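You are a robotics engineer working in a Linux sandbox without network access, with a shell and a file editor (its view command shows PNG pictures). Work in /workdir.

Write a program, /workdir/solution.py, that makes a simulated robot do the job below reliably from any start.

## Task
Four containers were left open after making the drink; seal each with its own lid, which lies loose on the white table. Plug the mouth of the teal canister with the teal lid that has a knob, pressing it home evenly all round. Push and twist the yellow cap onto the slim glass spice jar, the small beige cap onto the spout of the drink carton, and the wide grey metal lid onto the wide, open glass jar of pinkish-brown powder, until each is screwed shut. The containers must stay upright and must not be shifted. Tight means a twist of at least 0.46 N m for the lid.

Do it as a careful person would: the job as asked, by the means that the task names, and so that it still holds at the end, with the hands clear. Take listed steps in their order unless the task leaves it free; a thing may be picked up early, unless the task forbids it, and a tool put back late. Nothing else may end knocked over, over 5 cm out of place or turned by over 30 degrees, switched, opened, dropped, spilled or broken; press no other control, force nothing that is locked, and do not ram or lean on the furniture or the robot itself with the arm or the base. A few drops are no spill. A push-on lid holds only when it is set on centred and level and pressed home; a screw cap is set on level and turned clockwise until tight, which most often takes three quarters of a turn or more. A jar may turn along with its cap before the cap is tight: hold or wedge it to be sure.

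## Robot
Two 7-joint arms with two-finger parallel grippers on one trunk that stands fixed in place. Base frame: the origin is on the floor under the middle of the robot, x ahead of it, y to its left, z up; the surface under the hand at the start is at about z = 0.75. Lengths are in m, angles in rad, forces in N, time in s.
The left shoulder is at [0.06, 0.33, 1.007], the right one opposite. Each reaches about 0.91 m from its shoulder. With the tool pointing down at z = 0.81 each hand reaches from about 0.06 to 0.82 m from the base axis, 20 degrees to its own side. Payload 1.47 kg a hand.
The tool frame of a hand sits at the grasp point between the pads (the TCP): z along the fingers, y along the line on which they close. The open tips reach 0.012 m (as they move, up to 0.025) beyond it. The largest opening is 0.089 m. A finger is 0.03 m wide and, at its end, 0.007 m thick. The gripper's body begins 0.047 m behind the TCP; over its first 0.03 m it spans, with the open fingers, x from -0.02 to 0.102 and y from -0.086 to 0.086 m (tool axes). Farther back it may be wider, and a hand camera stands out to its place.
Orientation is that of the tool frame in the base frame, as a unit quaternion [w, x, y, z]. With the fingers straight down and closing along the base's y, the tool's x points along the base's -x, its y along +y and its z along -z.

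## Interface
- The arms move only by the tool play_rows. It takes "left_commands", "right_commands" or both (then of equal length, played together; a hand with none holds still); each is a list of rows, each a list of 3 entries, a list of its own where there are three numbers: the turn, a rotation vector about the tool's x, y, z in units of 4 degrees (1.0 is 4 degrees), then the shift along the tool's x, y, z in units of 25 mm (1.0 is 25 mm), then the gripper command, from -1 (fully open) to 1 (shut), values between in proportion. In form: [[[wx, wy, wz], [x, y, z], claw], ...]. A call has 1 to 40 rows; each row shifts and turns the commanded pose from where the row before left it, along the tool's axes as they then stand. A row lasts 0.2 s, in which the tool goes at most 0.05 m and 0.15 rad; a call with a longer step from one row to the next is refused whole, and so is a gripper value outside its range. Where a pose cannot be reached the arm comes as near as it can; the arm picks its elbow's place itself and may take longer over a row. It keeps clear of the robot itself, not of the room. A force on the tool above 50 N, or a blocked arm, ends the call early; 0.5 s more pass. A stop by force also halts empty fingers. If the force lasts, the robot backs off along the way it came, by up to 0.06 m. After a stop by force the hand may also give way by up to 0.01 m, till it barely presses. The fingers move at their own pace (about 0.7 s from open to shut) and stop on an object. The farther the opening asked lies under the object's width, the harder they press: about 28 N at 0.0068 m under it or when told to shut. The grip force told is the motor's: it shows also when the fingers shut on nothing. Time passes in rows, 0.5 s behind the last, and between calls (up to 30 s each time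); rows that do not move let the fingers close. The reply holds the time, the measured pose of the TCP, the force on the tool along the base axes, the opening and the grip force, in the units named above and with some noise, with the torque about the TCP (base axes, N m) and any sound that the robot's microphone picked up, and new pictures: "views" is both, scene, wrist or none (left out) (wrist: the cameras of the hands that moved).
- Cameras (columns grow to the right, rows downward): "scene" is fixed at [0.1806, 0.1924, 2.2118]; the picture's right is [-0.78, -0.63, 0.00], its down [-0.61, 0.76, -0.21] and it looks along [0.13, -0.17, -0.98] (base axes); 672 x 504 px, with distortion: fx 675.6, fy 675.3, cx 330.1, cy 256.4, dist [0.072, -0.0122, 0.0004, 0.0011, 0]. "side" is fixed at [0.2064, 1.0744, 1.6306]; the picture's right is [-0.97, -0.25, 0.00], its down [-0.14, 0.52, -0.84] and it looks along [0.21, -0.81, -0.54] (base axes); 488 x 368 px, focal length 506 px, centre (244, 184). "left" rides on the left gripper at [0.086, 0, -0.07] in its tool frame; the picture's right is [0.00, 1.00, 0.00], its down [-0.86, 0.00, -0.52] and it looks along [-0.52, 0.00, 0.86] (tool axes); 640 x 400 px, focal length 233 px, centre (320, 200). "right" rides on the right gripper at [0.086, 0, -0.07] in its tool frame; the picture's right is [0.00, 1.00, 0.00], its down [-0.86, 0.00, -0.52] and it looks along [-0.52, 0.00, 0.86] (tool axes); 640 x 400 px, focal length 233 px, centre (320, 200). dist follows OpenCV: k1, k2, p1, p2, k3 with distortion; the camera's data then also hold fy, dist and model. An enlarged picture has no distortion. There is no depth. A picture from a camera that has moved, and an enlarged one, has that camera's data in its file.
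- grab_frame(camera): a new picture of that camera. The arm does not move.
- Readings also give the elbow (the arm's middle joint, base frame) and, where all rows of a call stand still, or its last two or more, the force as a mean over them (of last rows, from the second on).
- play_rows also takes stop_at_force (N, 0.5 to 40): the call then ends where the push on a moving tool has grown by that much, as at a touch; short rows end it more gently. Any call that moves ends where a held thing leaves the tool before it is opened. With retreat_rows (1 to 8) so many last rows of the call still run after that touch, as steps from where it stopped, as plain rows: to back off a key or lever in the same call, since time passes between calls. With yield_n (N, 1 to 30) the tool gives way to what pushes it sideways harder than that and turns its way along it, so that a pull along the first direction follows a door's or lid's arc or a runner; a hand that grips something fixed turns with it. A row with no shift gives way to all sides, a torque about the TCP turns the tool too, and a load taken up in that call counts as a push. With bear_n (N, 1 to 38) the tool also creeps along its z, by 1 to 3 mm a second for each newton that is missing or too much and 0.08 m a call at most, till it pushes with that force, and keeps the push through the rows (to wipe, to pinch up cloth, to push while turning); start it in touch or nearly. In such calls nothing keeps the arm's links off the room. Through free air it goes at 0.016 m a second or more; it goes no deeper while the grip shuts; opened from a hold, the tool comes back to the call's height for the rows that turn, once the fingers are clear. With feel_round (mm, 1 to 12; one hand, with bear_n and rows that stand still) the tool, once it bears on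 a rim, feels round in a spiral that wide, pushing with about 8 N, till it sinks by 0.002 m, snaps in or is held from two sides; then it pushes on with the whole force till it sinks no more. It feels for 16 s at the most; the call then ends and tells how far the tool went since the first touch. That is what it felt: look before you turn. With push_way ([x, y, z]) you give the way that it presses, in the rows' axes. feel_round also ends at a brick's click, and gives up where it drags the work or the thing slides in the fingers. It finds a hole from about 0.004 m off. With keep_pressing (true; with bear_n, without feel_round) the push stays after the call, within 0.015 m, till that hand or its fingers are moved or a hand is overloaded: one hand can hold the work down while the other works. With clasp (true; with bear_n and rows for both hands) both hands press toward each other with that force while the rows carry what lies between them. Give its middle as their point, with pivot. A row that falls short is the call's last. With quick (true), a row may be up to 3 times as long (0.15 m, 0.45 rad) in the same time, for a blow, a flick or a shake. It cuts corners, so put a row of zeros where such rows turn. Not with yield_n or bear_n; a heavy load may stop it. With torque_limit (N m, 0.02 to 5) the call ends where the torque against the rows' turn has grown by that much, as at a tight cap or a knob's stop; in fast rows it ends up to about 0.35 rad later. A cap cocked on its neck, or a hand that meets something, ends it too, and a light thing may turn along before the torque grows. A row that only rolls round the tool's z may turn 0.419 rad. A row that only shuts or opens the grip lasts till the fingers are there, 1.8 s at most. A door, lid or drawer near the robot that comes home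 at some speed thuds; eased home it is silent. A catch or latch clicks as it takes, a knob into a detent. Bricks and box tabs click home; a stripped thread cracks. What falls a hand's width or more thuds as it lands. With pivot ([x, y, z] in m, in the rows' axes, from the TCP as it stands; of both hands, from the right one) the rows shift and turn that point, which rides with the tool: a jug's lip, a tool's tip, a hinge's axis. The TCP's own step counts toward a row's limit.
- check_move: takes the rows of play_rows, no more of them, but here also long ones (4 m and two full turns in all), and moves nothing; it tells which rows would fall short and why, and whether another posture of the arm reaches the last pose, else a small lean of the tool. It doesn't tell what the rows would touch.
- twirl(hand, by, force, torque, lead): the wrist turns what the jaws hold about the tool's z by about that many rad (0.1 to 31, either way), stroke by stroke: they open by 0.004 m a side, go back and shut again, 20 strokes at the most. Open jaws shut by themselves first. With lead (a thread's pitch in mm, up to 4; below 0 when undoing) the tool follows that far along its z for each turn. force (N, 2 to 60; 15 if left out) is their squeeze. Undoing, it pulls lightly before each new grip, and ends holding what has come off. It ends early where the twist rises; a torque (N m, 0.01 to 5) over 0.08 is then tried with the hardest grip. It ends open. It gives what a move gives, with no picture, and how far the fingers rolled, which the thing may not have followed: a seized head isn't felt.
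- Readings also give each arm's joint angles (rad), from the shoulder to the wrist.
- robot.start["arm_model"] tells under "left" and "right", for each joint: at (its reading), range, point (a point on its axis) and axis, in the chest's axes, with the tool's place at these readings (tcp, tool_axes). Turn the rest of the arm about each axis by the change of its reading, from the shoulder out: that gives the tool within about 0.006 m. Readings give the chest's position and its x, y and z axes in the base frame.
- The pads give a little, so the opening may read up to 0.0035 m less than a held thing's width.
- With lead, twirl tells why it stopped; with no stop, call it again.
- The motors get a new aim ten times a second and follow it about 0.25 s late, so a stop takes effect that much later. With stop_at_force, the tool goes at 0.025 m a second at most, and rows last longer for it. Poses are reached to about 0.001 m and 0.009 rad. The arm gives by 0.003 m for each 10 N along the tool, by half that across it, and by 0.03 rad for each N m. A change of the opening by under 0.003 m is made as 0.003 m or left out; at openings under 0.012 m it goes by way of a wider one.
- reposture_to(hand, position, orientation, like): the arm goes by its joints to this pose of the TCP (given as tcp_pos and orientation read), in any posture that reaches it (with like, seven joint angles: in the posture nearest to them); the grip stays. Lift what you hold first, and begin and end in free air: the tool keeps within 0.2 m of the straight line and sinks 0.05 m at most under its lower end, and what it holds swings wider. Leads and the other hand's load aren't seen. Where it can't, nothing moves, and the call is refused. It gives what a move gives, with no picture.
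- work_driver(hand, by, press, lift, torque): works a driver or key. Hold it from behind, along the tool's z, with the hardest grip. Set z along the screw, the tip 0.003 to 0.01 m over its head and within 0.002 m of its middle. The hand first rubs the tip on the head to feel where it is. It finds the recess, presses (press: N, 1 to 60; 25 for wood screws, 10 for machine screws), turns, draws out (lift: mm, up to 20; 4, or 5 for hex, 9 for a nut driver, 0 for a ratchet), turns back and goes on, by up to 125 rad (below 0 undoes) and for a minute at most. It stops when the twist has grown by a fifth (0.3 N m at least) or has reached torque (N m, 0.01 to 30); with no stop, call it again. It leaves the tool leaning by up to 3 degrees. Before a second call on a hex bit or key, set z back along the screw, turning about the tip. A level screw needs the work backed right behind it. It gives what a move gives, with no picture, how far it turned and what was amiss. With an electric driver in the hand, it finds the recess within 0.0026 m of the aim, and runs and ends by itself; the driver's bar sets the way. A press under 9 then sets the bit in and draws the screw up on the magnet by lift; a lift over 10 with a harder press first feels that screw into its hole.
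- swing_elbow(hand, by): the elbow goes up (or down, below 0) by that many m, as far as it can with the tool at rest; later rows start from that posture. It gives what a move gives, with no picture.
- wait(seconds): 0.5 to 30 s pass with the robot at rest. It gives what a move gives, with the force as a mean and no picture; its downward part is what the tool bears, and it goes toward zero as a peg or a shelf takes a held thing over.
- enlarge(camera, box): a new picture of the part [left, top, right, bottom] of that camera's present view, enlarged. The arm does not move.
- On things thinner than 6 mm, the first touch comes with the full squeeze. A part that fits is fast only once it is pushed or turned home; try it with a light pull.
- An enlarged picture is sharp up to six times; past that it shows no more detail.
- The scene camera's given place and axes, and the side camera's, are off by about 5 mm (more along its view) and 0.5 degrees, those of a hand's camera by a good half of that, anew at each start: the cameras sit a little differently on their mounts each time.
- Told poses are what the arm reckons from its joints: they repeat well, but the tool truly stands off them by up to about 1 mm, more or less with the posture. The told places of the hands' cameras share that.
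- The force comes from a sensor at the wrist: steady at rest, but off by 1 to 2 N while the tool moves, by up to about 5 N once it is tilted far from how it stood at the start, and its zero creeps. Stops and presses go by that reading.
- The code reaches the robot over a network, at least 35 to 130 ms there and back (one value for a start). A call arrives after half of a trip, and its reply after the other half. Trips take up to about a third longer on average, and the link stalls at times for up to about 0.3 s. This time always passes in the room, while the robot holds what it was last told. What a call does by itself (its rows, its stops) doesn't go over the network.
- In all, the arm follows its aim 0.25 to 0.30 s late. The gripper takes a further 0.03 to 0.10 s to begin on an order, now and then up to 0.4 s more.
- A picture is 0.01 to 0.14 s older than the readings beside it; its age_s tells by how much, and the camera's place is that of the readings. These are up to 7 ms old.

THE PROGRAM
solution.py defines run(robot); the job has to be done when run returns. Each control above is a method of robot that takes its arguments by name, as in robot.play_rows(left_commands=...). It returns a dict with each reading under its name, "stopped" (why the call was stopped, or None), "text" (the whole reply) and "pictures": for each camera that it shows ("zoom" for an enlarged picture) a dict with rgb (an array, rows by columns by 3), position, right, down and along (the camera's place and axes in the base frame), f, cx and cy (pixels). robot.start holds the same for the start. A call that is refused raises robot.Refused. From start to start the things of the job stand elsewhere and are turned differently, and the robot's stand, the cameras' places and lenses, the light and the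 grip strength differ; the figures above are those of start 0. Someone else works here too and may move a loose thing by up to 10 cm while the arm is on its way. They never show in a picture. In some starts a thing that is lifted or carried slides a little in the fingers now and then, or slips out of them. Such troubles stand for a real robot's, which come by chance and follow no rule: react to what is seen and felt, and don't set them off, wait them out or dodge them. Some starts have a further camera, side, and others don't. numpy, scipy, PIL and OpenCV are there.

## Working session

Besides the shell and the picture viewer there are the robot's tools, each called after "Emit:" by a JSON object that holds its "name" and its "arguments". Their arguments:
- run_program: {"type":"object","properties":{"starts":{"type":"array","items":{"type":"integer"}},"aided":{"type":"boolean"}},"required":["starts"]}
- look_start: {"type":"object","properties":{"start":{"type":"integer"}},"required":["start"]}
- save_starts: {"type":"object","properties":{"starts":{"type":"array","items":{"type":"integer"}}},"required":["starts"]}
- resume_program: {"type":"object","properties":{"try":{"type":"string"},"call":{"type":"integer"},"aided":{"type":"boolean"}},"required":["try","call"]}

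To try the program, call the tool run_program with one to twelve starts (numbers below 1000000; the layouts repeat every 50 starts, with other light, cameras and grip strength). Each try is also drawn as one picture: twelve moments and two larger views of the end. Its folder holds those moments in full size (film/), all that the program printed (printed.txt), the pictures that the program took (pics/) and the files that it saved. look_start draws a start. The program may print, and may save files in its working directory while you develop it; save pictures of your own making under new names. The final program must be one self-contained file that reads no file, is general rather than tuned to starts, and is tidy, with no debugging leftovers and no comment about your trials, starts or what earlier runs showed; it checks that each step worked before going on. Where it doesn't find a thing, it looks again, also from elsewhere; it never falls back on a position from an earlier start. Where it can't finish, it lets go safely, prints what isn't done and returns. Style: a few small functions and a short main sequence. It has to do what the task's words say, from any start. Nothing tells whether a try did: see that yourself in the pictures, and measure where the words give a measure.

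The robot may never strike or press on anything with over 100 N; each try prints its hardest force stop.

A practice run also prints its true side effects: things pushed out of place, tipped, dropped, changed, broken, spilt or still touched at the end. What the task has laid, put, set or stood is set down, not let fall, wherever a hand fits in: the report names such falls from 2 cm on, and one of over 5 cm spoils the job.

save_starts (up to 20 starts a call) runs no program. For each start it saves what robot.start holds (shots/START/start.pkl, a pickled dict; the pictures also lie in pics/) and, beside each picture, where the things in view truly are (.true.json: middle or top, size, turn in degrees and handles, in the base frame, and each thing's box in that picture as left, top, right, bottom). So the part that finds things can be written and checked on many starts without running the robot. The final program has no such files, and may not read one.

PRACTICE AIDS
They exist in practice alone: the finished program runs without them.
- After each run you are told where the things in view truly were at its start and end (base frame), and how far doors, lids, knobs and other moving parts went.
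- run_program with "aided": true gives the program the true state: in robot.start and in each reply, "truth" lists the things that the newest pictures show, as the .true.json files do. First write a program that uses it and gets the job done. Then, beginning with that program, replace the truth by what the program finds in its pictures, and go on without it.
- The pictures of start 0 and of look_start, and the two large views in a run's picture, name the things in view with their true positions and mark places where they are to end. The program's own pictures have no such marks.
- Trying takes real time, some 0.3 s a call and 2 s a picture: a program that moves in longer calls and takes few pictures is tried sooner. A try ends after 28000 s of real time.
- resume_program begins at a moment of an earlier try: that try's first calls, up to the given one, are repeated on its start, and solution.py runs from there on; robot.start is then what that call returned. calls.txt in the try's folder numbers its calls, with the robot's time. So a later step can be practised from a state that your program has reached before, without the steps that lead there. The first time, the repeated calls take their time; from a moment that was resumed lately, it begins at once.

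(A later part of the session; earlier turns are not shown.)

```bash
cd /workdir && cmp solution.py old/final1.py && echo same; wc -l solution.py; python -m py_compile solution.py && echo compiles; grep -nE "open\(|pickle|imwrite|truth|\.save\(|np\.load" solution.py | head
```

```text
same
1123 solution.py
compiles
```

Emit:
{"name": "run_program", "arguments": {"starts": [45,46,47,48,49]}}

```text
start 45: the program ran to its end; ended at 657 s after 419 calls; force stops 0; side effects: none; picture: runs/074_start45/film.png
truly, at the start (base frame, m): canister middle [0.313, -0.105, 0.817], turned -10.0 degrees; spice jar middle [0.419, 0.393, 0.8], turned -21.0 degrees; almond drink carton middle [0.478, -0.024, 0.851], turned 96.0 degrees; carob jar middle [0.506, 0.151, 0.801], turned -91.0 degrees; lid middle [0.398, -0.23, 0.755], turned -90.0 degrees; lid middle [0.468, 0.27, 0.759], turned -90.0 degrees; lid middle [0.618, 0.09, 0.772], turned -90.0 degrees; lid middle [0.548, 0.36, 0.757], turned -90.0 degrees
truly, at the end (base frame, m): canister middle [0.314, -0.105, 0.817], turned -10.0 degrees; spice jar middle [0.419, 0.391, 0.8], turned -37.0 degrees; almond drink carton middle [0.479, -0.025, 0.851], turned 80.0 degrees; carob jar middle [0.504, 0.151, 0.801], turned -122.0 degrees; lid middle [0.419, 0.391, 0.845], turned 24.0 degrees
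truly, parts that move: syrup bottle flip lid turns from 0 (shut) to 150 (open) degrees: -0 at the start, -0 to -0 on the way, -0 at the end; kitchen scale tare button slides from 0 (shut) to 2 (open) mm: -0 at the start, -0 to -0 on the way, -0 at the end
canister: sealed
spice jar: sealed
carton: sealed
wide jar: sealed

start 46: the program ran to its end; ended at 593 s after 378 calls; force stops 0; side effects: none; picture: runs/074_start46/film.png
truly, at the start (base frame, m): canister middle [0.497, 0.057, 0.817], turned 16.0 degrees; spice jar middle [0.618, 0.179, 0.8], turned -94.0 degrees; almond drink carton middle [0.591, -0.167, 0.851], turned 109.0 degrees; carob jar middle [0.803, 0.179, 0.801], turned 68.0 degrees; lid middle [0.412, -0.28, 0.755], turned -90.0 degrees; lid middle [0.482, 0.22, 0.759], turned -90.0 degrees
truly, at the end (base frame, m): canister middle [0.497, 0.057, 0.817], turned 16.0 degrees; spice jar middle [0.617, 0.176, 0.8], turned -109.0 degrees; almond drink carton middle [0.59, -0.168, 0.851], turned 107.0 degrees; carob jar middle [0.801, 0.182, 0.801], turned 42.0 degrees
truly, parts that move: syrup bottle flip lid turns from 0 (shut) to 150 (open) degrees: -0 at the start, -0 to -0 on the way, -0 at the end; kitchen scale tare button slides from 0 (shut) to 2 (open) mm: -0 at the start, -0 to -0 on the way, -0 at the end
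canister: sealed
spice jar: sealed
carton: sealed
wide jar: sealed

start 47: the program ran to its end; ended at 627 s after 365 calls; force stops 0; side effects: none; picture: runs/074_start47/film.png
truly, at the start (base frame, m): canister middle [0.377, -0.095, 0.817], turned 172.0 degrees; spice jar middle [0.362, 0.094, 0.8], turned -127.0 degrees; almond drink carton middle [0.658, -0.057, 0.851], turned 158.0 degrees; carob jar middle [0.733, 0.258, 0.801], turned 89.0 degrees; lid middle [0.43, -0.191, 0.755], turned -90.0 degrees
truly, at the end (base frame, m): canister middle [0.377, -0.095, 0.817], turned 172.0 degrees; spice jar middle [0.361, 0.093, 0.8], turned -156.0 degrees; almond drink carton middle [0.657, -0.055, 0.851], turned 146.0 degrees; carob jar middle [0.731, 0.259, 0.801], turned 57.0 degrees
truly, parts that move: syrup bottle flip lid turns from 0 (shut) to 150 (open) degrees: -0 at the start, -0 to -0 on the way, -0 at the end; kitchen scale tare button slides from 0 (shut) to 2 (open) mm: -0 at the start, -0 to -0 on the way, -0 at the end
canister: sealed
spice jar: sealed
carton: sealed
wide jar: sealed

start 48: the program ran to its end; ended at 645 s after 383 calls; force stops 0; side effects: none; picture: runs/074_start48/film.png
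truly, at the start (base frame, m): canister middle [0.54, -0.105, 0.817], turned -36.0 degrees; spice jar middle [0.348, -0.085, 0.8], turned 159.0 degrees; almond drink carton middle [0.235, -0.086, 0.851], turned -63.0 degrees; carob jar middle [0.781, 0.114, 0.801], turned 8.0 degrees; lid middle [0.4, 0.22, 0.759], turned -90.0 degrees; lid middle [0.48, 0.31, 0.757], turned -90.0 degrees; lid middle [0.33, -0.28, 0.755], turned -90.0 degrees; lid middle [0.55, 0.04, 0.772], turned -90.0 degrees
truly, at the end (base frame, m): canister middle [0.539, -0.105, 0.817], turned -36.0 degrees; spice jar middle [0.35, -0.083, 0.8], turned 144.0 degrees; almond drink carton middle [0.236, -0.086, 0.851], turned -68.0 degrees; carob jar middle [0.781, 0.114, 0.801], turned -41.0 degrees; lid middle [0.236, -0.086, 0.951], turned -119.0 degrees
truly, parts that move: syrup bottle flip lid turns from 0 (shut) to 150 (open) degrees: -0 at the start, -0 to -0 on the way, -0 at the end; kitchen scale tare button slides from 0 (shut) to 2 (open) mm: -0 at the start, -0 to -0 on the way, -0 at the end
canister: sealed
spice jar: sealed
carton: sealed
wide jar: sealed

start 49: the program ran to its end; ended at 618 s after 364 calls; force stops 1, the hardest at 50 N; side effects: none; picture: runs/074_start49/film.png
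truly, at the start (base frame, m): canister middle [0.366, -0.061, 0.817], turned 11.0 degrees; spice jar middle [0.644, 0.165, 0.8], turned 51.0 degrees; almond drink carton middle [0.363, -0.297, 0.851], turned -91.0 degrees; carob jar middle [0.822, 0.243, 0.801], turned -112.0 degrees; lid middle [0.447, -0.28, 0.755], turned -90.0 degrees
truly, at the end (base frame, m): canister middle [0.366, -0.06, 0.817], turned 11.0 degrees; spice jar middle [0.645, 0.166, 0.8], turned 36.0 degrees; almond drink carton middle [0.364, -0.298, 0.851], turned -96.0 degrees; carob jar middle [0.819, 0.244, 0.801], turned -151.0 degrees; lid middle [0.364, -0.298, 0.951], turned -6.0 degrees
truly, parts that move: syrup bottle flip lid turns from 0 (shut) to 150 (open) degrees: -0 at the start, -0 to -0 on the way, -0 at the end; kitchen scale tare button slides from 0 (shut) to 2 (open) mm: -0 at the start, -0 to -0 on the way, -0 at the end
canister: sealed
spice jar: sealed
carton: sealed
wide jar: sealed
```

```bash
cd /workdir && ls; cat solution.py | sed -n 1,60p
```

```text
__pycache__
bad.txt
build_aided.sh
build_dev.sh
build_final.sh
bx.sh
cal.pkl
chk.py
d1.py
dbg.sh
dev_aided.py
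dev_dbg.py
dev_eyes.py
dev_f10.py
dev_f11.py
dev_f6.py
dev_f7.py
dev_f8.py
dev_f9.py
dev_flip.py
dev_gt.py
dev_log.py
dev_run.py
dev_trace.py
dr.py
e1.py
e10.py
e11.py
e12.py
e13.py
e2.py
e3.py
e4.py
e5.py
e6.py
e7.py
e8.py
e9.py
ed.py
err.pkl
f1.py
f2.py
f3.py
f4.py
f5.py
k1.py
layouts.py
lg.sh
lgs.sh
lk.py
log.txt
maps.pkl
mont.py
o1.txt
o2.txt
old
p1.py
p2.py
p3.py
p4.py
p5.py
p6.py
p7.py
pics
pk.py
pk2.py
q1.py
q2.py
q3.py
q4.py
q5.py
q6.py
q7.py
q8.py
q9.py
r1.py
r2.py
r3.py
r4.py
r5.py
r6.py
r7.py
r8.py
runs
shots
sm.py
sm2.py
solution.py
src
st.py
start0
sv.py
sv2.py
sv3.py
sv4.py
sv5.py
t1.py
t2.py
t3.py
ta.py
tab.py
tab2.py
v
v1.py
v10.py
v11.py
v12.py
v13.py
v14.py
v15.py
v16.py
v17.py
v18.py
v19.py
v2.py
v20.py
v21.py
v22.py
v23.py
v3.py
v4.py
v5.py
v6.py
v7.py
v8.py
v9.py
vl.py
x0.py
x1.py
"""Seals the canister, the spice jar, the carton and the wide jar, each with its own lid."""
from dataclasses import dataclass, field, replace
from itertools import cycle, product

import cv2
import numpy as np
from scipy.spatial.transform import Rotation

TABLE = 0.75
UP, LEVEL = np.array([0.0, 0.0, 1.0]), np.array([1.0, 1.0, 0.0])
POLE = np.array([-0.07, 0.0])       # the upright between the arms
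OPEN = 0.089        # widest opening of the jaws
TRAVEL = 1.11       # height of the TCP on the way between places
TIGHT = 0.46        # twist that a screwed lid needs, N m
RUN_DOWN = 4.5      # turn that takes a screwed lid freely down to its seat


class Trouble(Exception):
    """A step did not work out; the hands are free to try it again."""


def rot(vector):
    return Rotation.from_rotvec(vector).as_matrix()


def rotvec(matrix):
    return Rotation.from_matrix(matrix).as_rotvec()


def tool(yaw, lean):
    """Tool axes: fingers down, then leaning toward the heading yaw, camera on top."""
    return rot(UP * yaw) @ rot([0, -lean, 0]) @ np.diag([1.0, -1.0, -1.0])


def reach(width):
    """How far the finger tips stand beyond the TCP at an opening."""
    return np.interp(width, [0, .015, .027, .045, .061, .075, OPEN], [.0242, .0253, .025, .0235, .021, .017, .012])


def tips_at(point, yaw, lean, width, centred=True):
    """The pose with the lowest edge of the finger tips at a point; centred, the pads' middle is brought nearer it."""
    axes, side = tool(yaw, lean), np.copysign(1, lean)
    short = centred * np.interp(abs(lean), [0, .7, 1.3], [.015, 0, -.006]) * np.array([np.cos(yaw), np.sin(yaw), 0])
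    return point - side * short + axes @ [side * .015, 0, -reach(width)], axes


def turned(pose, centre, angle, axis=-UP):
    """A pose turned about a line through centre; without an axis, clockwise as seen from above."""
    turn = rot(axis * angle)
    return centre + turn @ (pose[0] - centre), turn @ pose[1]


def shifted(pose, by):
    return pose[0] + by, pose[1]


def near(pose, other):
    return np.linalg.norm(pose[0] - other[0]) < .05 and np.linalg.norm(pose[1] - other[1]) < .4
```

View /workdir/runs/074_start45/film.png

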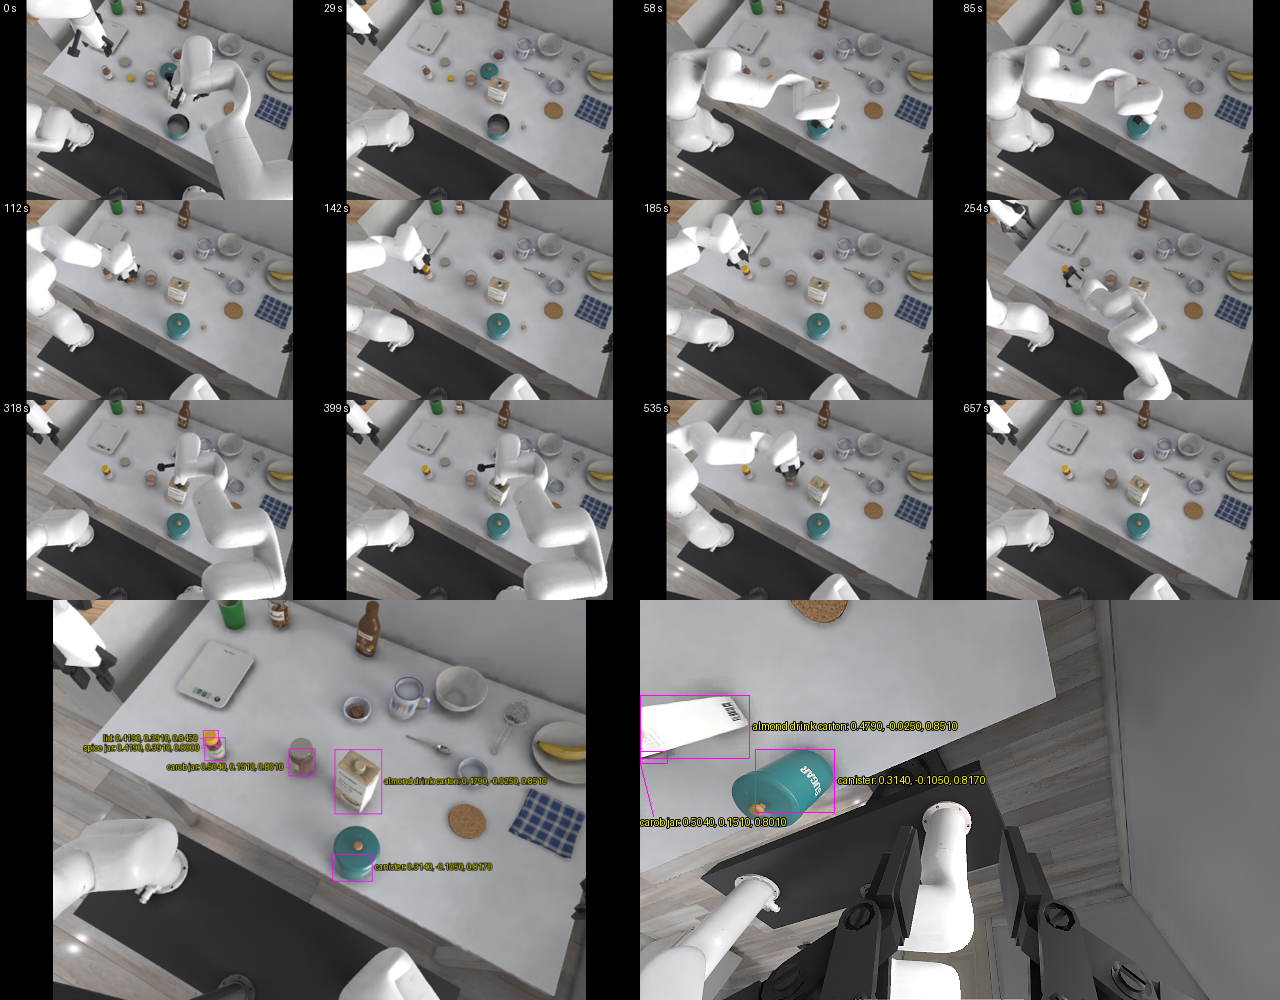

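View /workdir/runs/074_start46/film.png

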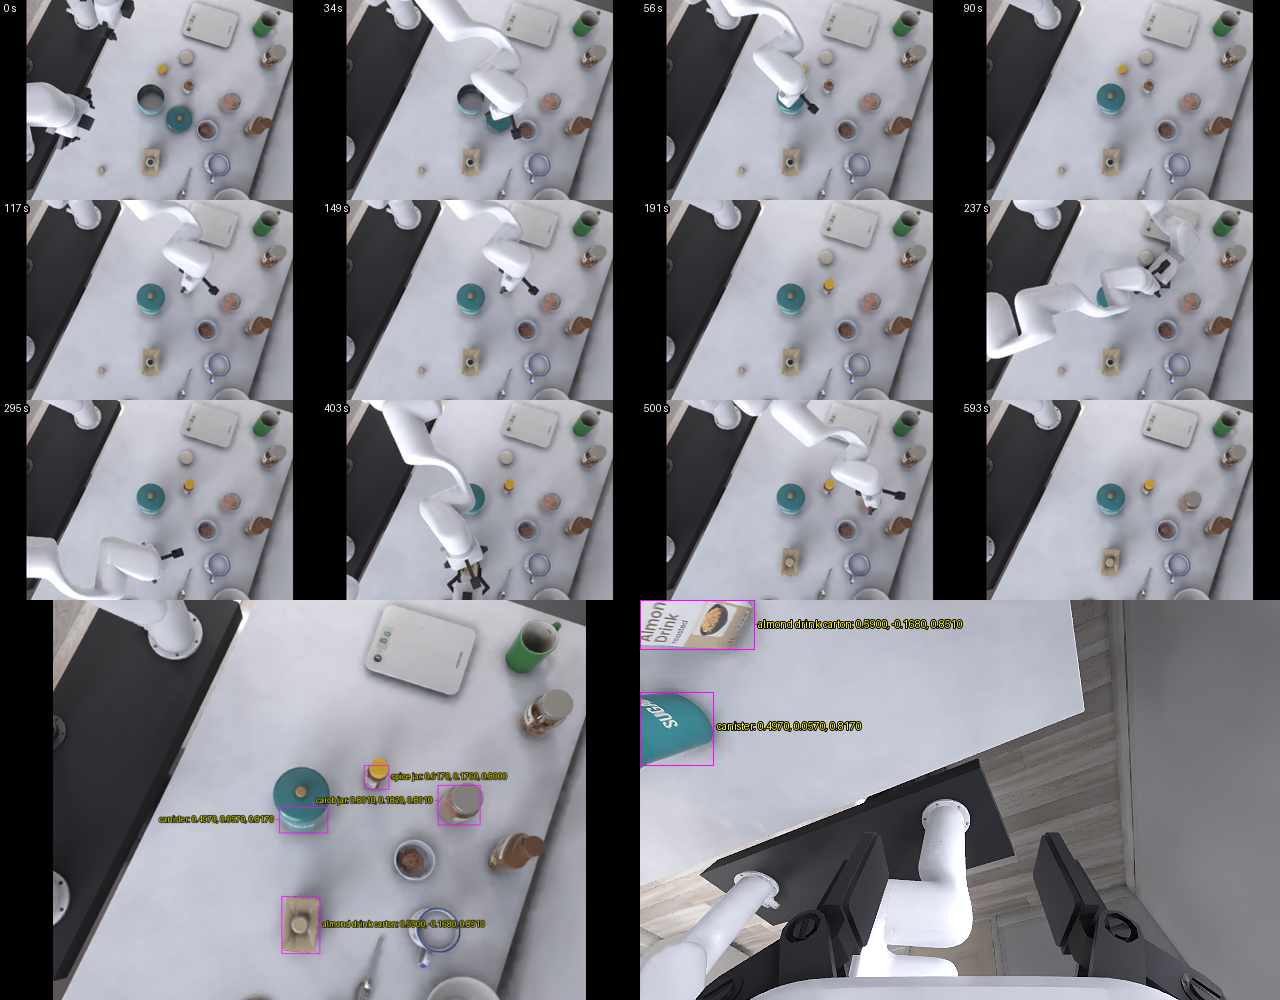

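```bash
cd /workdir; ls -t *.py *.sh | head -20; ls runs | tail -30; cat dev_gt.py; cat chk.py
```

```text
ta.py
solution.py
chk.py
build_final.sh
r8.py
r7.py
r5.py
r6.py
dev_flip.py
r4.py
r3.py
d1.py
r2.py
sm2.py
r1.py
sm.py
dev_trace.py
p7.py
p6.py
dev_gt.py
062_start57
062_start63
062_start69
062_start76
062_start82
063_start35
063_start36
063_start37
063_start38
063_start39
063_start40
063_start41
063_start42
063_start43
063_start44
064_start39
065_start35
066_start36
067_start37
068_start38
069_start40
070_start41
071_start42
072_start43
073_start44
074_start45
074_start46
074_start47
074_start48
074_start49
_press=press
def press(arm,point,peak,angle=0.0,shift=np.zeros(3)):
    p0=arm.pose[0]; r=_press(arm,point,peak,angle,shift)
    if angle:
        arm.robot.grab_frame(camera=arm.name); n=min(('wide jar','spice jar'),key=lambda n:np.linalg.norm(point[:2]-TRUTH[n]['centre'][:2]))
        log('   PR at',np.round(point[:2]*1000,1),'steer',np.round(shift[:2]*1000,1),tstate(n,[k for k in CONT if CONT[k]==n][0]))
    return r
import json, numpy as np
from scipy.spatial.transform import Rotation as R
def run(robot):
    seen={}
    def note(o):
        for t in o.get('truth',[]) or []:
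            if 'size' not in t: continue
            n=t['name']
            if n=='lid':
                n={27:'beige',39:'yellow',61:'grey',112:'teal'}.get(int(round(t['size'][0]*1000)),'?')
                if n=='grey' and t['centre'][2]>.857: continue
            seen[n]=t
    def look(hand,p,lean):
        m=R.from_rotvec([0,-lean,0]).as_matrix()@np.diag([1.,-1,-1]); x,y,z,w=R.from_matrix(m).as_quat()
        try: robot.reposture_to(hand=hand,position=list(map(float,p)),orientation=[w,x,y,z])
        except robot.Refused: return
        note(robot.grab_frame(camera=hand))
    look('left',[.62,.22,1.15],.6); look('left',[.36,.22,1.15],.3)
    for lid,c in (('grey','carob jar'),('yellow','spice jar'),('teal','canister')):
        if lid not in seen and c in seen: look('left',[min(seen[c]['centre'][0]-.05,.72),max(seen[c]['centre'][1],-.05),1.11],.5)
    look('left',[.3,.47,1.17],0); look('right',[.5,-.22,1.15],.5)
    json.dump(seen,open('end.json','w'))
```

View /workdir/runs/074_start47/film.png

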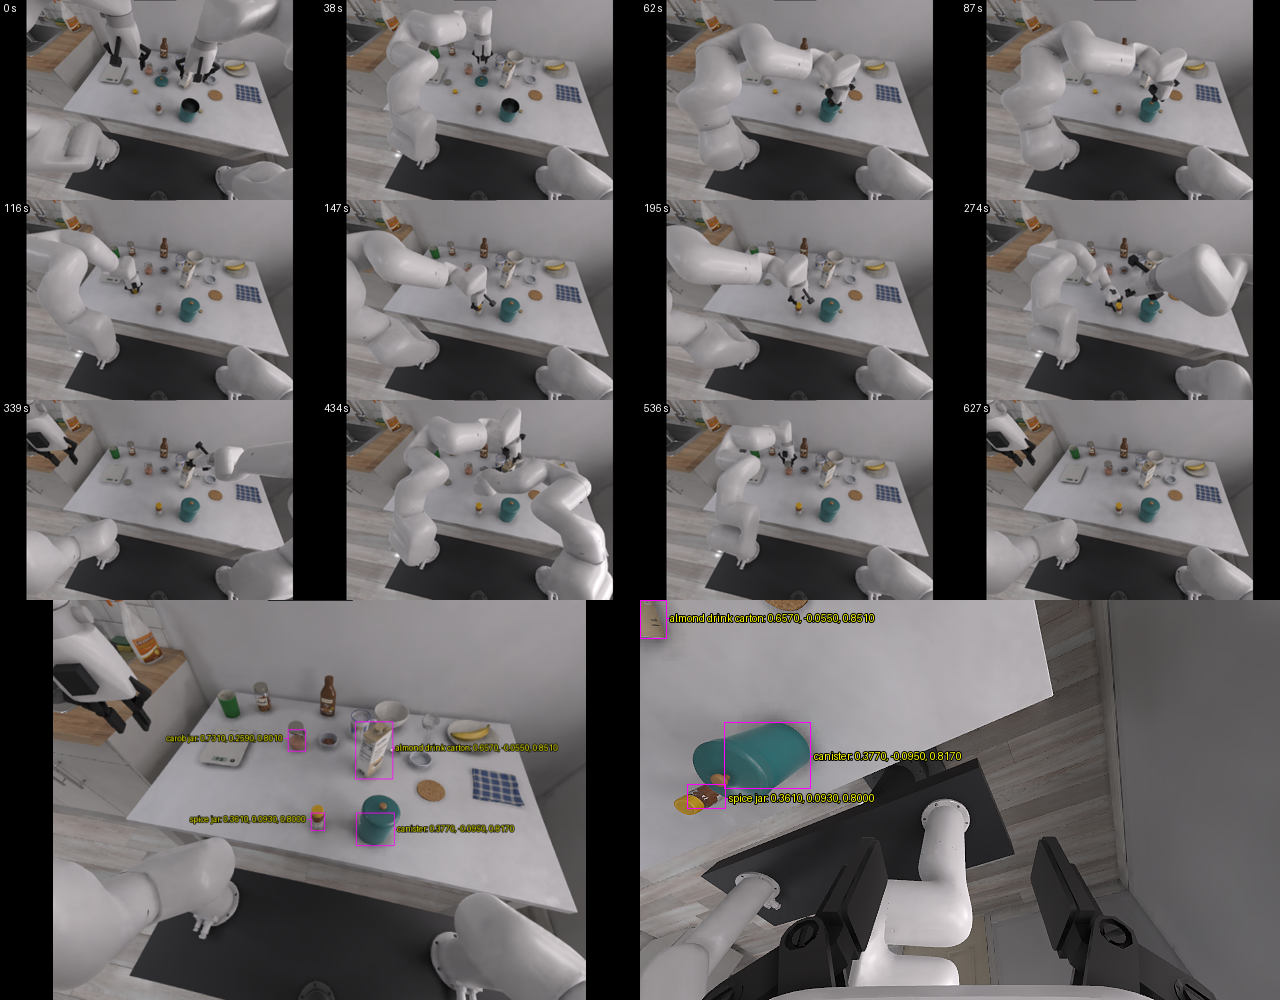

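View /workdir/runs/074_start48/film.png

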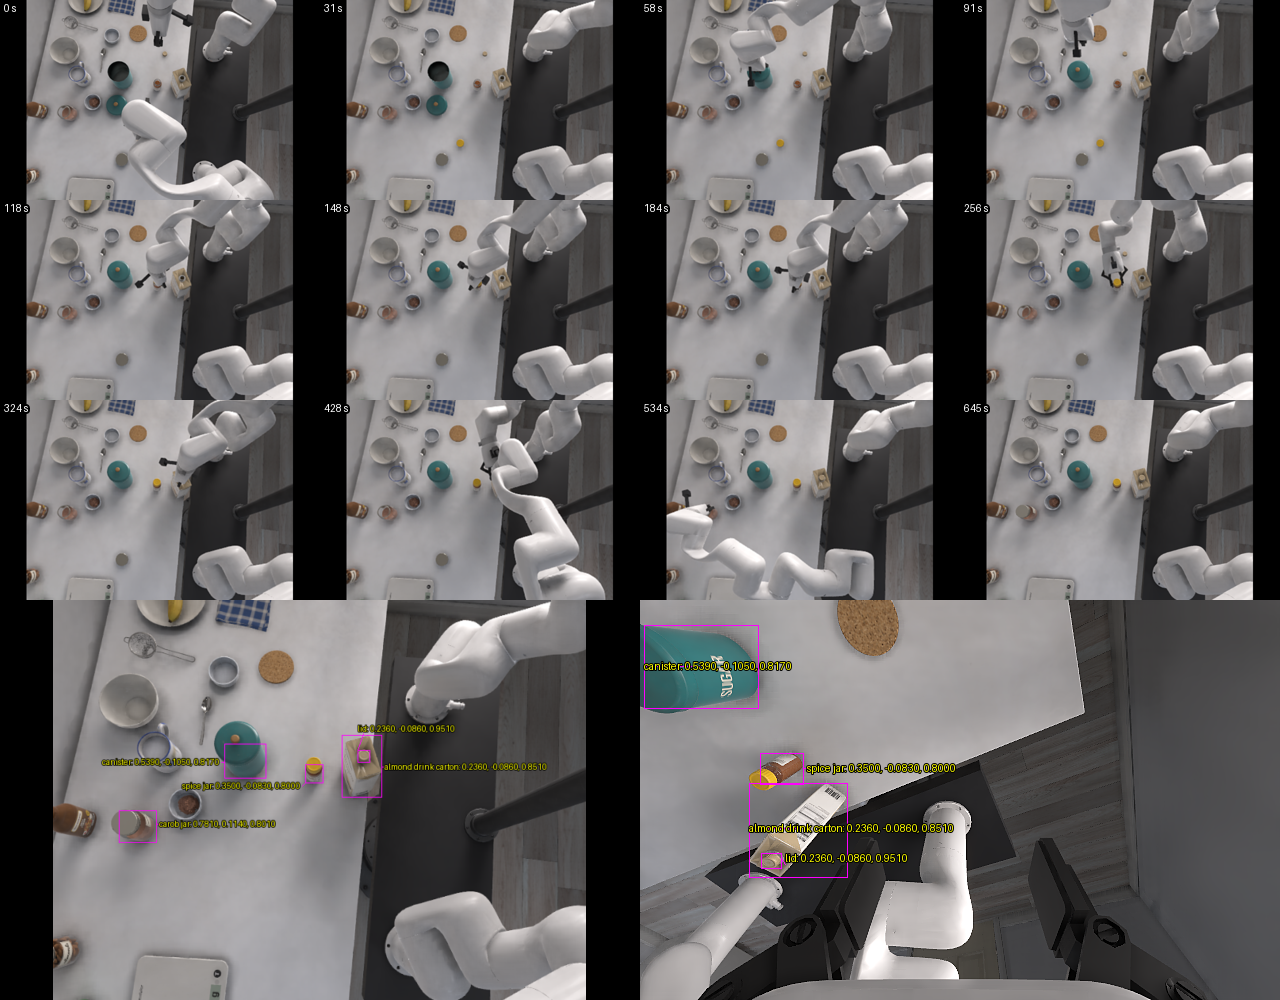

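View /workdir/runs/074_start49/film.png

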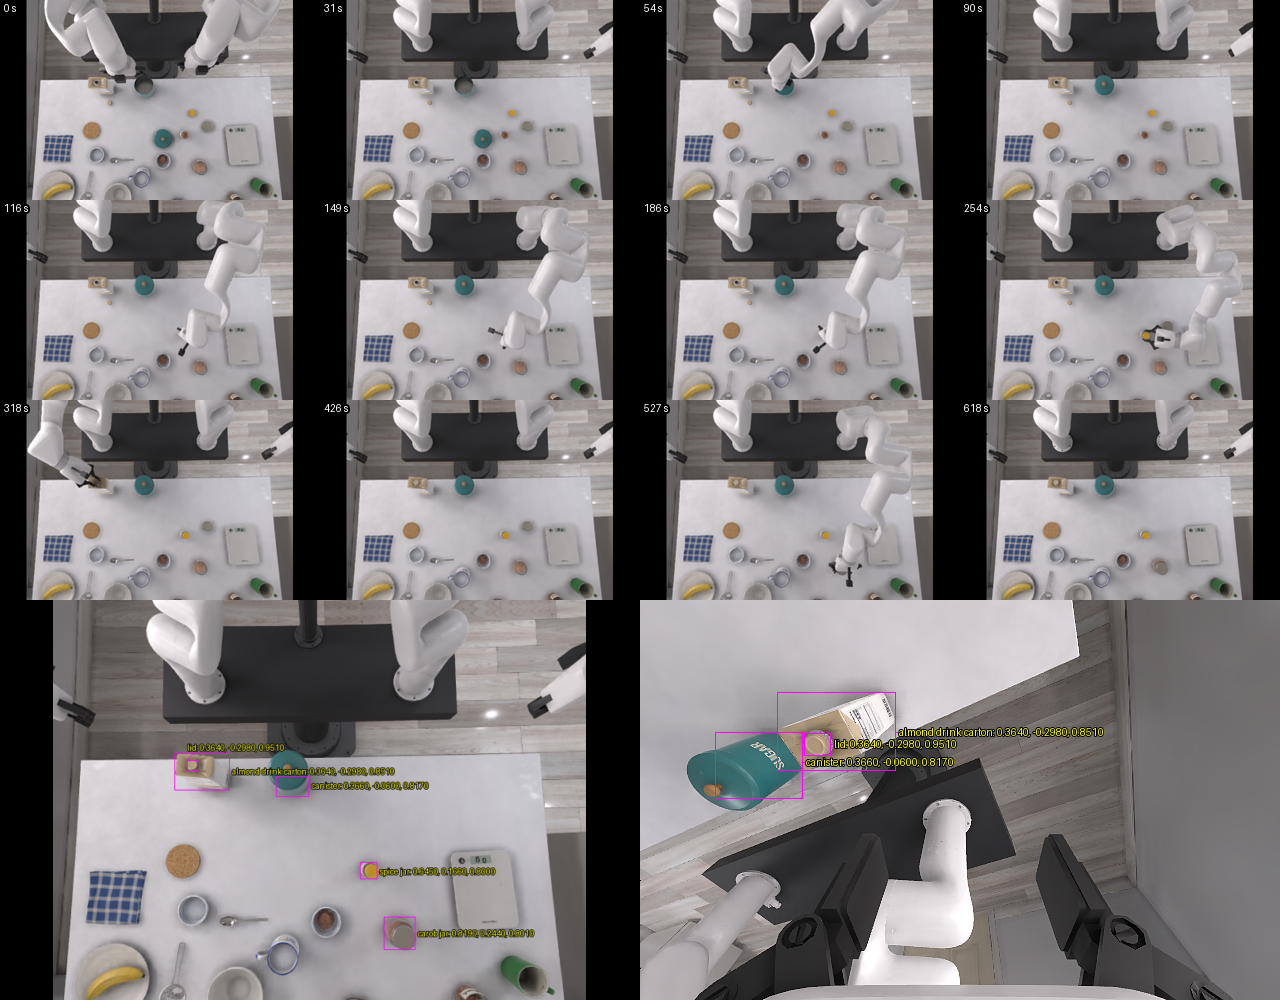

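```bash
cd /workdir; cat ta.py; for s in 45 46 47 48 49; do tail -2 runs/074_start$s/calls.txt | cut -c1-160; done; ls runs/069_start40; tail -3 runs/069_start40/calls.txt | cut -c1-200
```

```text
import json,glob,numpy as np
T={35:((.539,.22),64,-45,117),36:((.403,.22),30,93,113),37:((.55,.21),-134,85,14),38:((.522,.22),65,153,-163),39:((.6,.221),-116,-53,-180),
40:((.586,.17),-93,11,-13),41:((.508,.22),63,-51,29),42:((.571,.22),12,73,-60),43:((.529,.27),123,-151,105),44:((.582,.22),36,-41,62)}
LID=[('yellow','spice jar',(0,0)),('beige','almond drink carton',(-.07,-.5)),('grey','carob jar',(.08,.09))]
hd=lambda j:np.degrees(np.arctan2(j['right'][1],j['right'][0]))
for s,(home,*yaws) in T.items():
    E=json.load(open(sorted(glob.glob(f'runs/*_start{s}/end.json'))[-1]))
    Z=[json.load(open(f)) for f in sorted(glob.glob(f'runs/063_start{s}/pics/*zoom.json'),key=lambda f:int(f.split('/')[-1].split('_')[0]))]
    row=[]
    for (lid,c,off),y0 in zip(LID,yaws):
        hits=[]
        for i,j in enumerate(Z):
            p,r,d,a=(np.array(j[k]) for k in('position','right','down','along')); ray=a+r*(320-j['cx'])/j['f']+d*(200-j['cy'])/j['f']
            x=p+ray*(.765-p[2])/ray[2]
            if p[2]<.95 and np.linalg.norm(x[:2]-np.add(home,off))<.02: hits.append(i)
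        if not hits or lid not in E: row.append(f'{lid} ? {hits} {lid in E}'); continue
        i=hits[-1]; rel0=-90+hd(Z[i+1])-hd(Z[i])-y0
        row.append(f"{lid} {(rel0-E[lid]['yaw']+E[c]['yaw'])%360:.0f} z{E[lid]['centre'][2]} t{E[lid]['tilt']} {hits}")
    print(s,len(Z),f"teal z{E['teal']['centre'][2]} t{E['teal']['tilt']} |",' | '.join(row))
418 653.6 s play_rows
419 656.8 s reposture_to
377 589.6 s play_rows
378 592.9 s reposture_to
364 623.8 s play_rows
365 627.0 s reposture_to
382 641.5 s play_rows
383 644.9 s reposture_to
363 613.3 s play_rows
364 617.8 s reposture_to
calls.txt
end.json
film
film.png
pics
printed.txt
solution.py
594 844.0 s grab_frame
595 845.6 s reposture_to
596 845.7 s grab_frame
```

```bash
cd /workdir && cp chk.py solution.py && echo ok
```

```text
ok
```

Emit:
{"name": "resume_program", "arguments": {"try": "074_start45", "call": 419, "aided": true}}

```text
start 45: the program ran to its end; ended at 664 s after 8 calls; force stops 0; side effects: none; picture: runs/075_start45/film.png
truly, at the start (base frame, m): canister middle [0.313, -0.105, 0.817], turned -10.0 degrees; spice jar middle [0.419, 0.393, 0.8], turned -21.0 degrees; almond drink carton middle [0.478, -0.024, 0.851], turned 96.0 degrees; carob jar middle [0.506, 0.151, 0.801], turned -91.0 degrees; lid middle [0.398, -0.23, 0.755], turned -90.0 degrees; lid middle [0.468, 0.27, 0.759], turned -90.0 degrees; lid middle [0.618, 0.09, 0.772], turned -90.0 degrees; lid middle [0.548, 0.36, 0.757], turned -90.0 degrees
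truly, at the end (base frame, m): canister middle [0.314, -0.105, 0.817], turned -10.0 degrees; spice jar middle [0.419, 0.391, 0.8], turned -37.0 degrees; almond drink carton middle [0.479, -0.025, 0.851], turned 80.0 degrees; carob jar middle [0.504, 0.151, 0.801], turned -122.0 degrees; lid middle [0.479, -0.025, 0.951], turned 128.0 degrees; lid middle [0.314, -0.105, 0.893], turned -33.0 degrees; lid middle [0.419, 0.391, 0.845], turned 24.0 degrees; coaster middle [0.563, -0.335, 0.753], turned -78.0 degrees; small dish middle [0.703, -0.295, 0.763], turned -90.0 degrees
truly, parts that move: syrup bottle flip lid turns from 0 (shut) to 150 (open) degrees: -0 at the start, -0 to -0 on the way, -0 at the end; kitchen scale tare button slides from 0 (shut) to 2 (open) mm: -0 at the start, -0 to -0 on the way, -0 at the end
```

Emit:
{"name": "resume_program", "arguments": {"try": "074_start46", "call": 378, "aided": true}}

```text
start 46: the program ran to its end; ended at 602 s after 8 calls; force stops 0; side effects: none; picture: runs/076_start46/film.png
truly, at the start (base frame, m): canister middle [0.497, 0.057, 0.817], turned 16.0 degrees; spice jar middle [0.618, 0.179, 0.8], turned -94.0 degrees; almond drink carton middle [0.591, -0.167, 0.851], turned 109.0 degrees; carob jar middle [0.803, 0.179, 0.801], turned 68.0 degrees; lid middle [0.412, -0.28, 0.755], turned -90.0 degrees; lid middle [0.482, 0.22, 0.759], turned -90.0 degrees
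truly, at the end (base frame, m): canister middle [0.497, 0.057, 0.817], turned 16.0 degrees; spice jar middle [0.617, 0.176, 0.8], turned -109.0 degrees; almond drink carton middle [0.59, -0.168, 0.851], turned 107.0 degrees; carob jar middle [0.801, 0.182, 0.801], turned 42.0 degrees; lid middle [0.59, -0.168, 0.951], turned 114.0 degrees; lid middle [0.497, 0.057, 0.893], turned -60.0 degrees; coaster middle [0.577, -0.385, 0.753], turned -78.0 degrees
truly, parts that move: syrup bottle flip lid turns from 0 (shut) to 150 (open) degrees: -0 at the start, -0 to -0 on the way, -0 at the end; kitchen scale tare button slides from 0 (shut) to 2 (open) mm: -0 at the start, -0 to -0 on the way, -0 at the end
```

Emit:
{"name": "resume_program", "arguments": {"try": "074_start47", "call": 365, "aided": true}}

```text
start 47: the program ran to its end; ended at 634 s after 8 calls; force stops 0; side effects: none; picture: runs/077_start47/film.png
truly, at the start (base frame, m): canister middle [0.377, -0.095, 0.817], turned 172.0 degrees; spice jar middle [0.362, 0.094, 0.8], turned -127.0 degrees; almond drink carton middle [0.658, -0.057, 0.851], turned 158.0 degrees; carob jar middle [0.733, 0.258, 0.801], turned 89.0 degrees; lid middle [0.43, -0.191, 0.755], turned -90.0 degrees
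truly, at the end (base frame, m): canister middle [0.377, -0.095, 0.817], turned 172.0 degrees; spice jar middle [0.361, 0.093, 0.8], turned -156.0 degrees; almond drink carton middle [0.657, -0.055, 0.851], turned 146.0 degrees; carob jar middle [0.731, 0.259, 0.801], turned 57.0 degrees; lid middle [0.657, -0.055, 0.951], turned -97.0 degrees; lid middle [0.377, -0.095, 0.894], turned 24.0 degrees; coaster middle [0.595, -0.296, 0.753], turned -78.0 degrees
truly, parts that move: syrup bottle flip lid turns from 0 (shut) to 150 (open) degrees: -0 at the start, -0 to -0 on the way, -0 at the end; kitchen scale tare button slides from 0 (shut) to 2 (open) mm: -0 at the start, -0 to -0 on the way, -0 at the end
```

Emit:
{"name": "resume_program", "arguments": {"try": "074_start48", "call": 383, "aided": true}}

```text
start 48: the program ran to its end; ended at 654 s after 8 calls; force stops 0; side effects: none; picture: runs/078_start48/film.png
truly, at the start (base frame, m): canister middle [0.54, -0.105, 0.817], turned -36.0 degrees; spice jar middle [0.348, -0.085, 0.8], turned 159.0 degrees; almond drink carton middle [0.235, -0.086, 0.851], turned -63.0 degrees; carob jar middle [0.781, 0.114, 0.801], turned 8.0 degrees; lid middle [0.4, 0.22, 0.759], turned -90.0 degrees; lid middle [0.48, 0.31, 0.757], turned -90.0 degrees; lid middle [0.33, -0.28, 0.755], turned -90.0 degrees; lid middle [0.55, 0.04, 0.772], turned -90.0 degrees
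truly, at the end (base frame, m): canister middle [0.539, -0.105, 0.817], turned -36.0 degrees; spice jar middle [0.35, -0.083, 0.8], turned 144.0 degrees; almond drink carton middle [0.236, -0.086, 0.851], turned -68.0 degrees; carob jar middle [0.781, 0.114, 0.801], turned -41.0 degrees; lid middle [0.539, -0.105, 0.893], turned -33.0 degrees; lid middle [0.236, -0.086, 0.951], turned -119.0 degrees; lid middle [0.35, -0.083, 0.845], turned 109.0 degrees; teaspoon middle [0.67, -0.2, 0.757], turned -90.0 degrees; coaster middle [0.495, -0.385, 0.753], turned -78.0 degrees; small dish middle [0.635, -0.345, 0.763], turned -90.0 degrees
truly, parts that move: syrup bottle flip lid turns from 0 (shut) to 150 (open) degrees: -0 at the start, -0 to -0 on the way, -0 at the end; kitchen scale tare button slides from 0 (shut) to 2 (open) mm: -0 at the start, -0 to -0 on the way, -0 at the end
```

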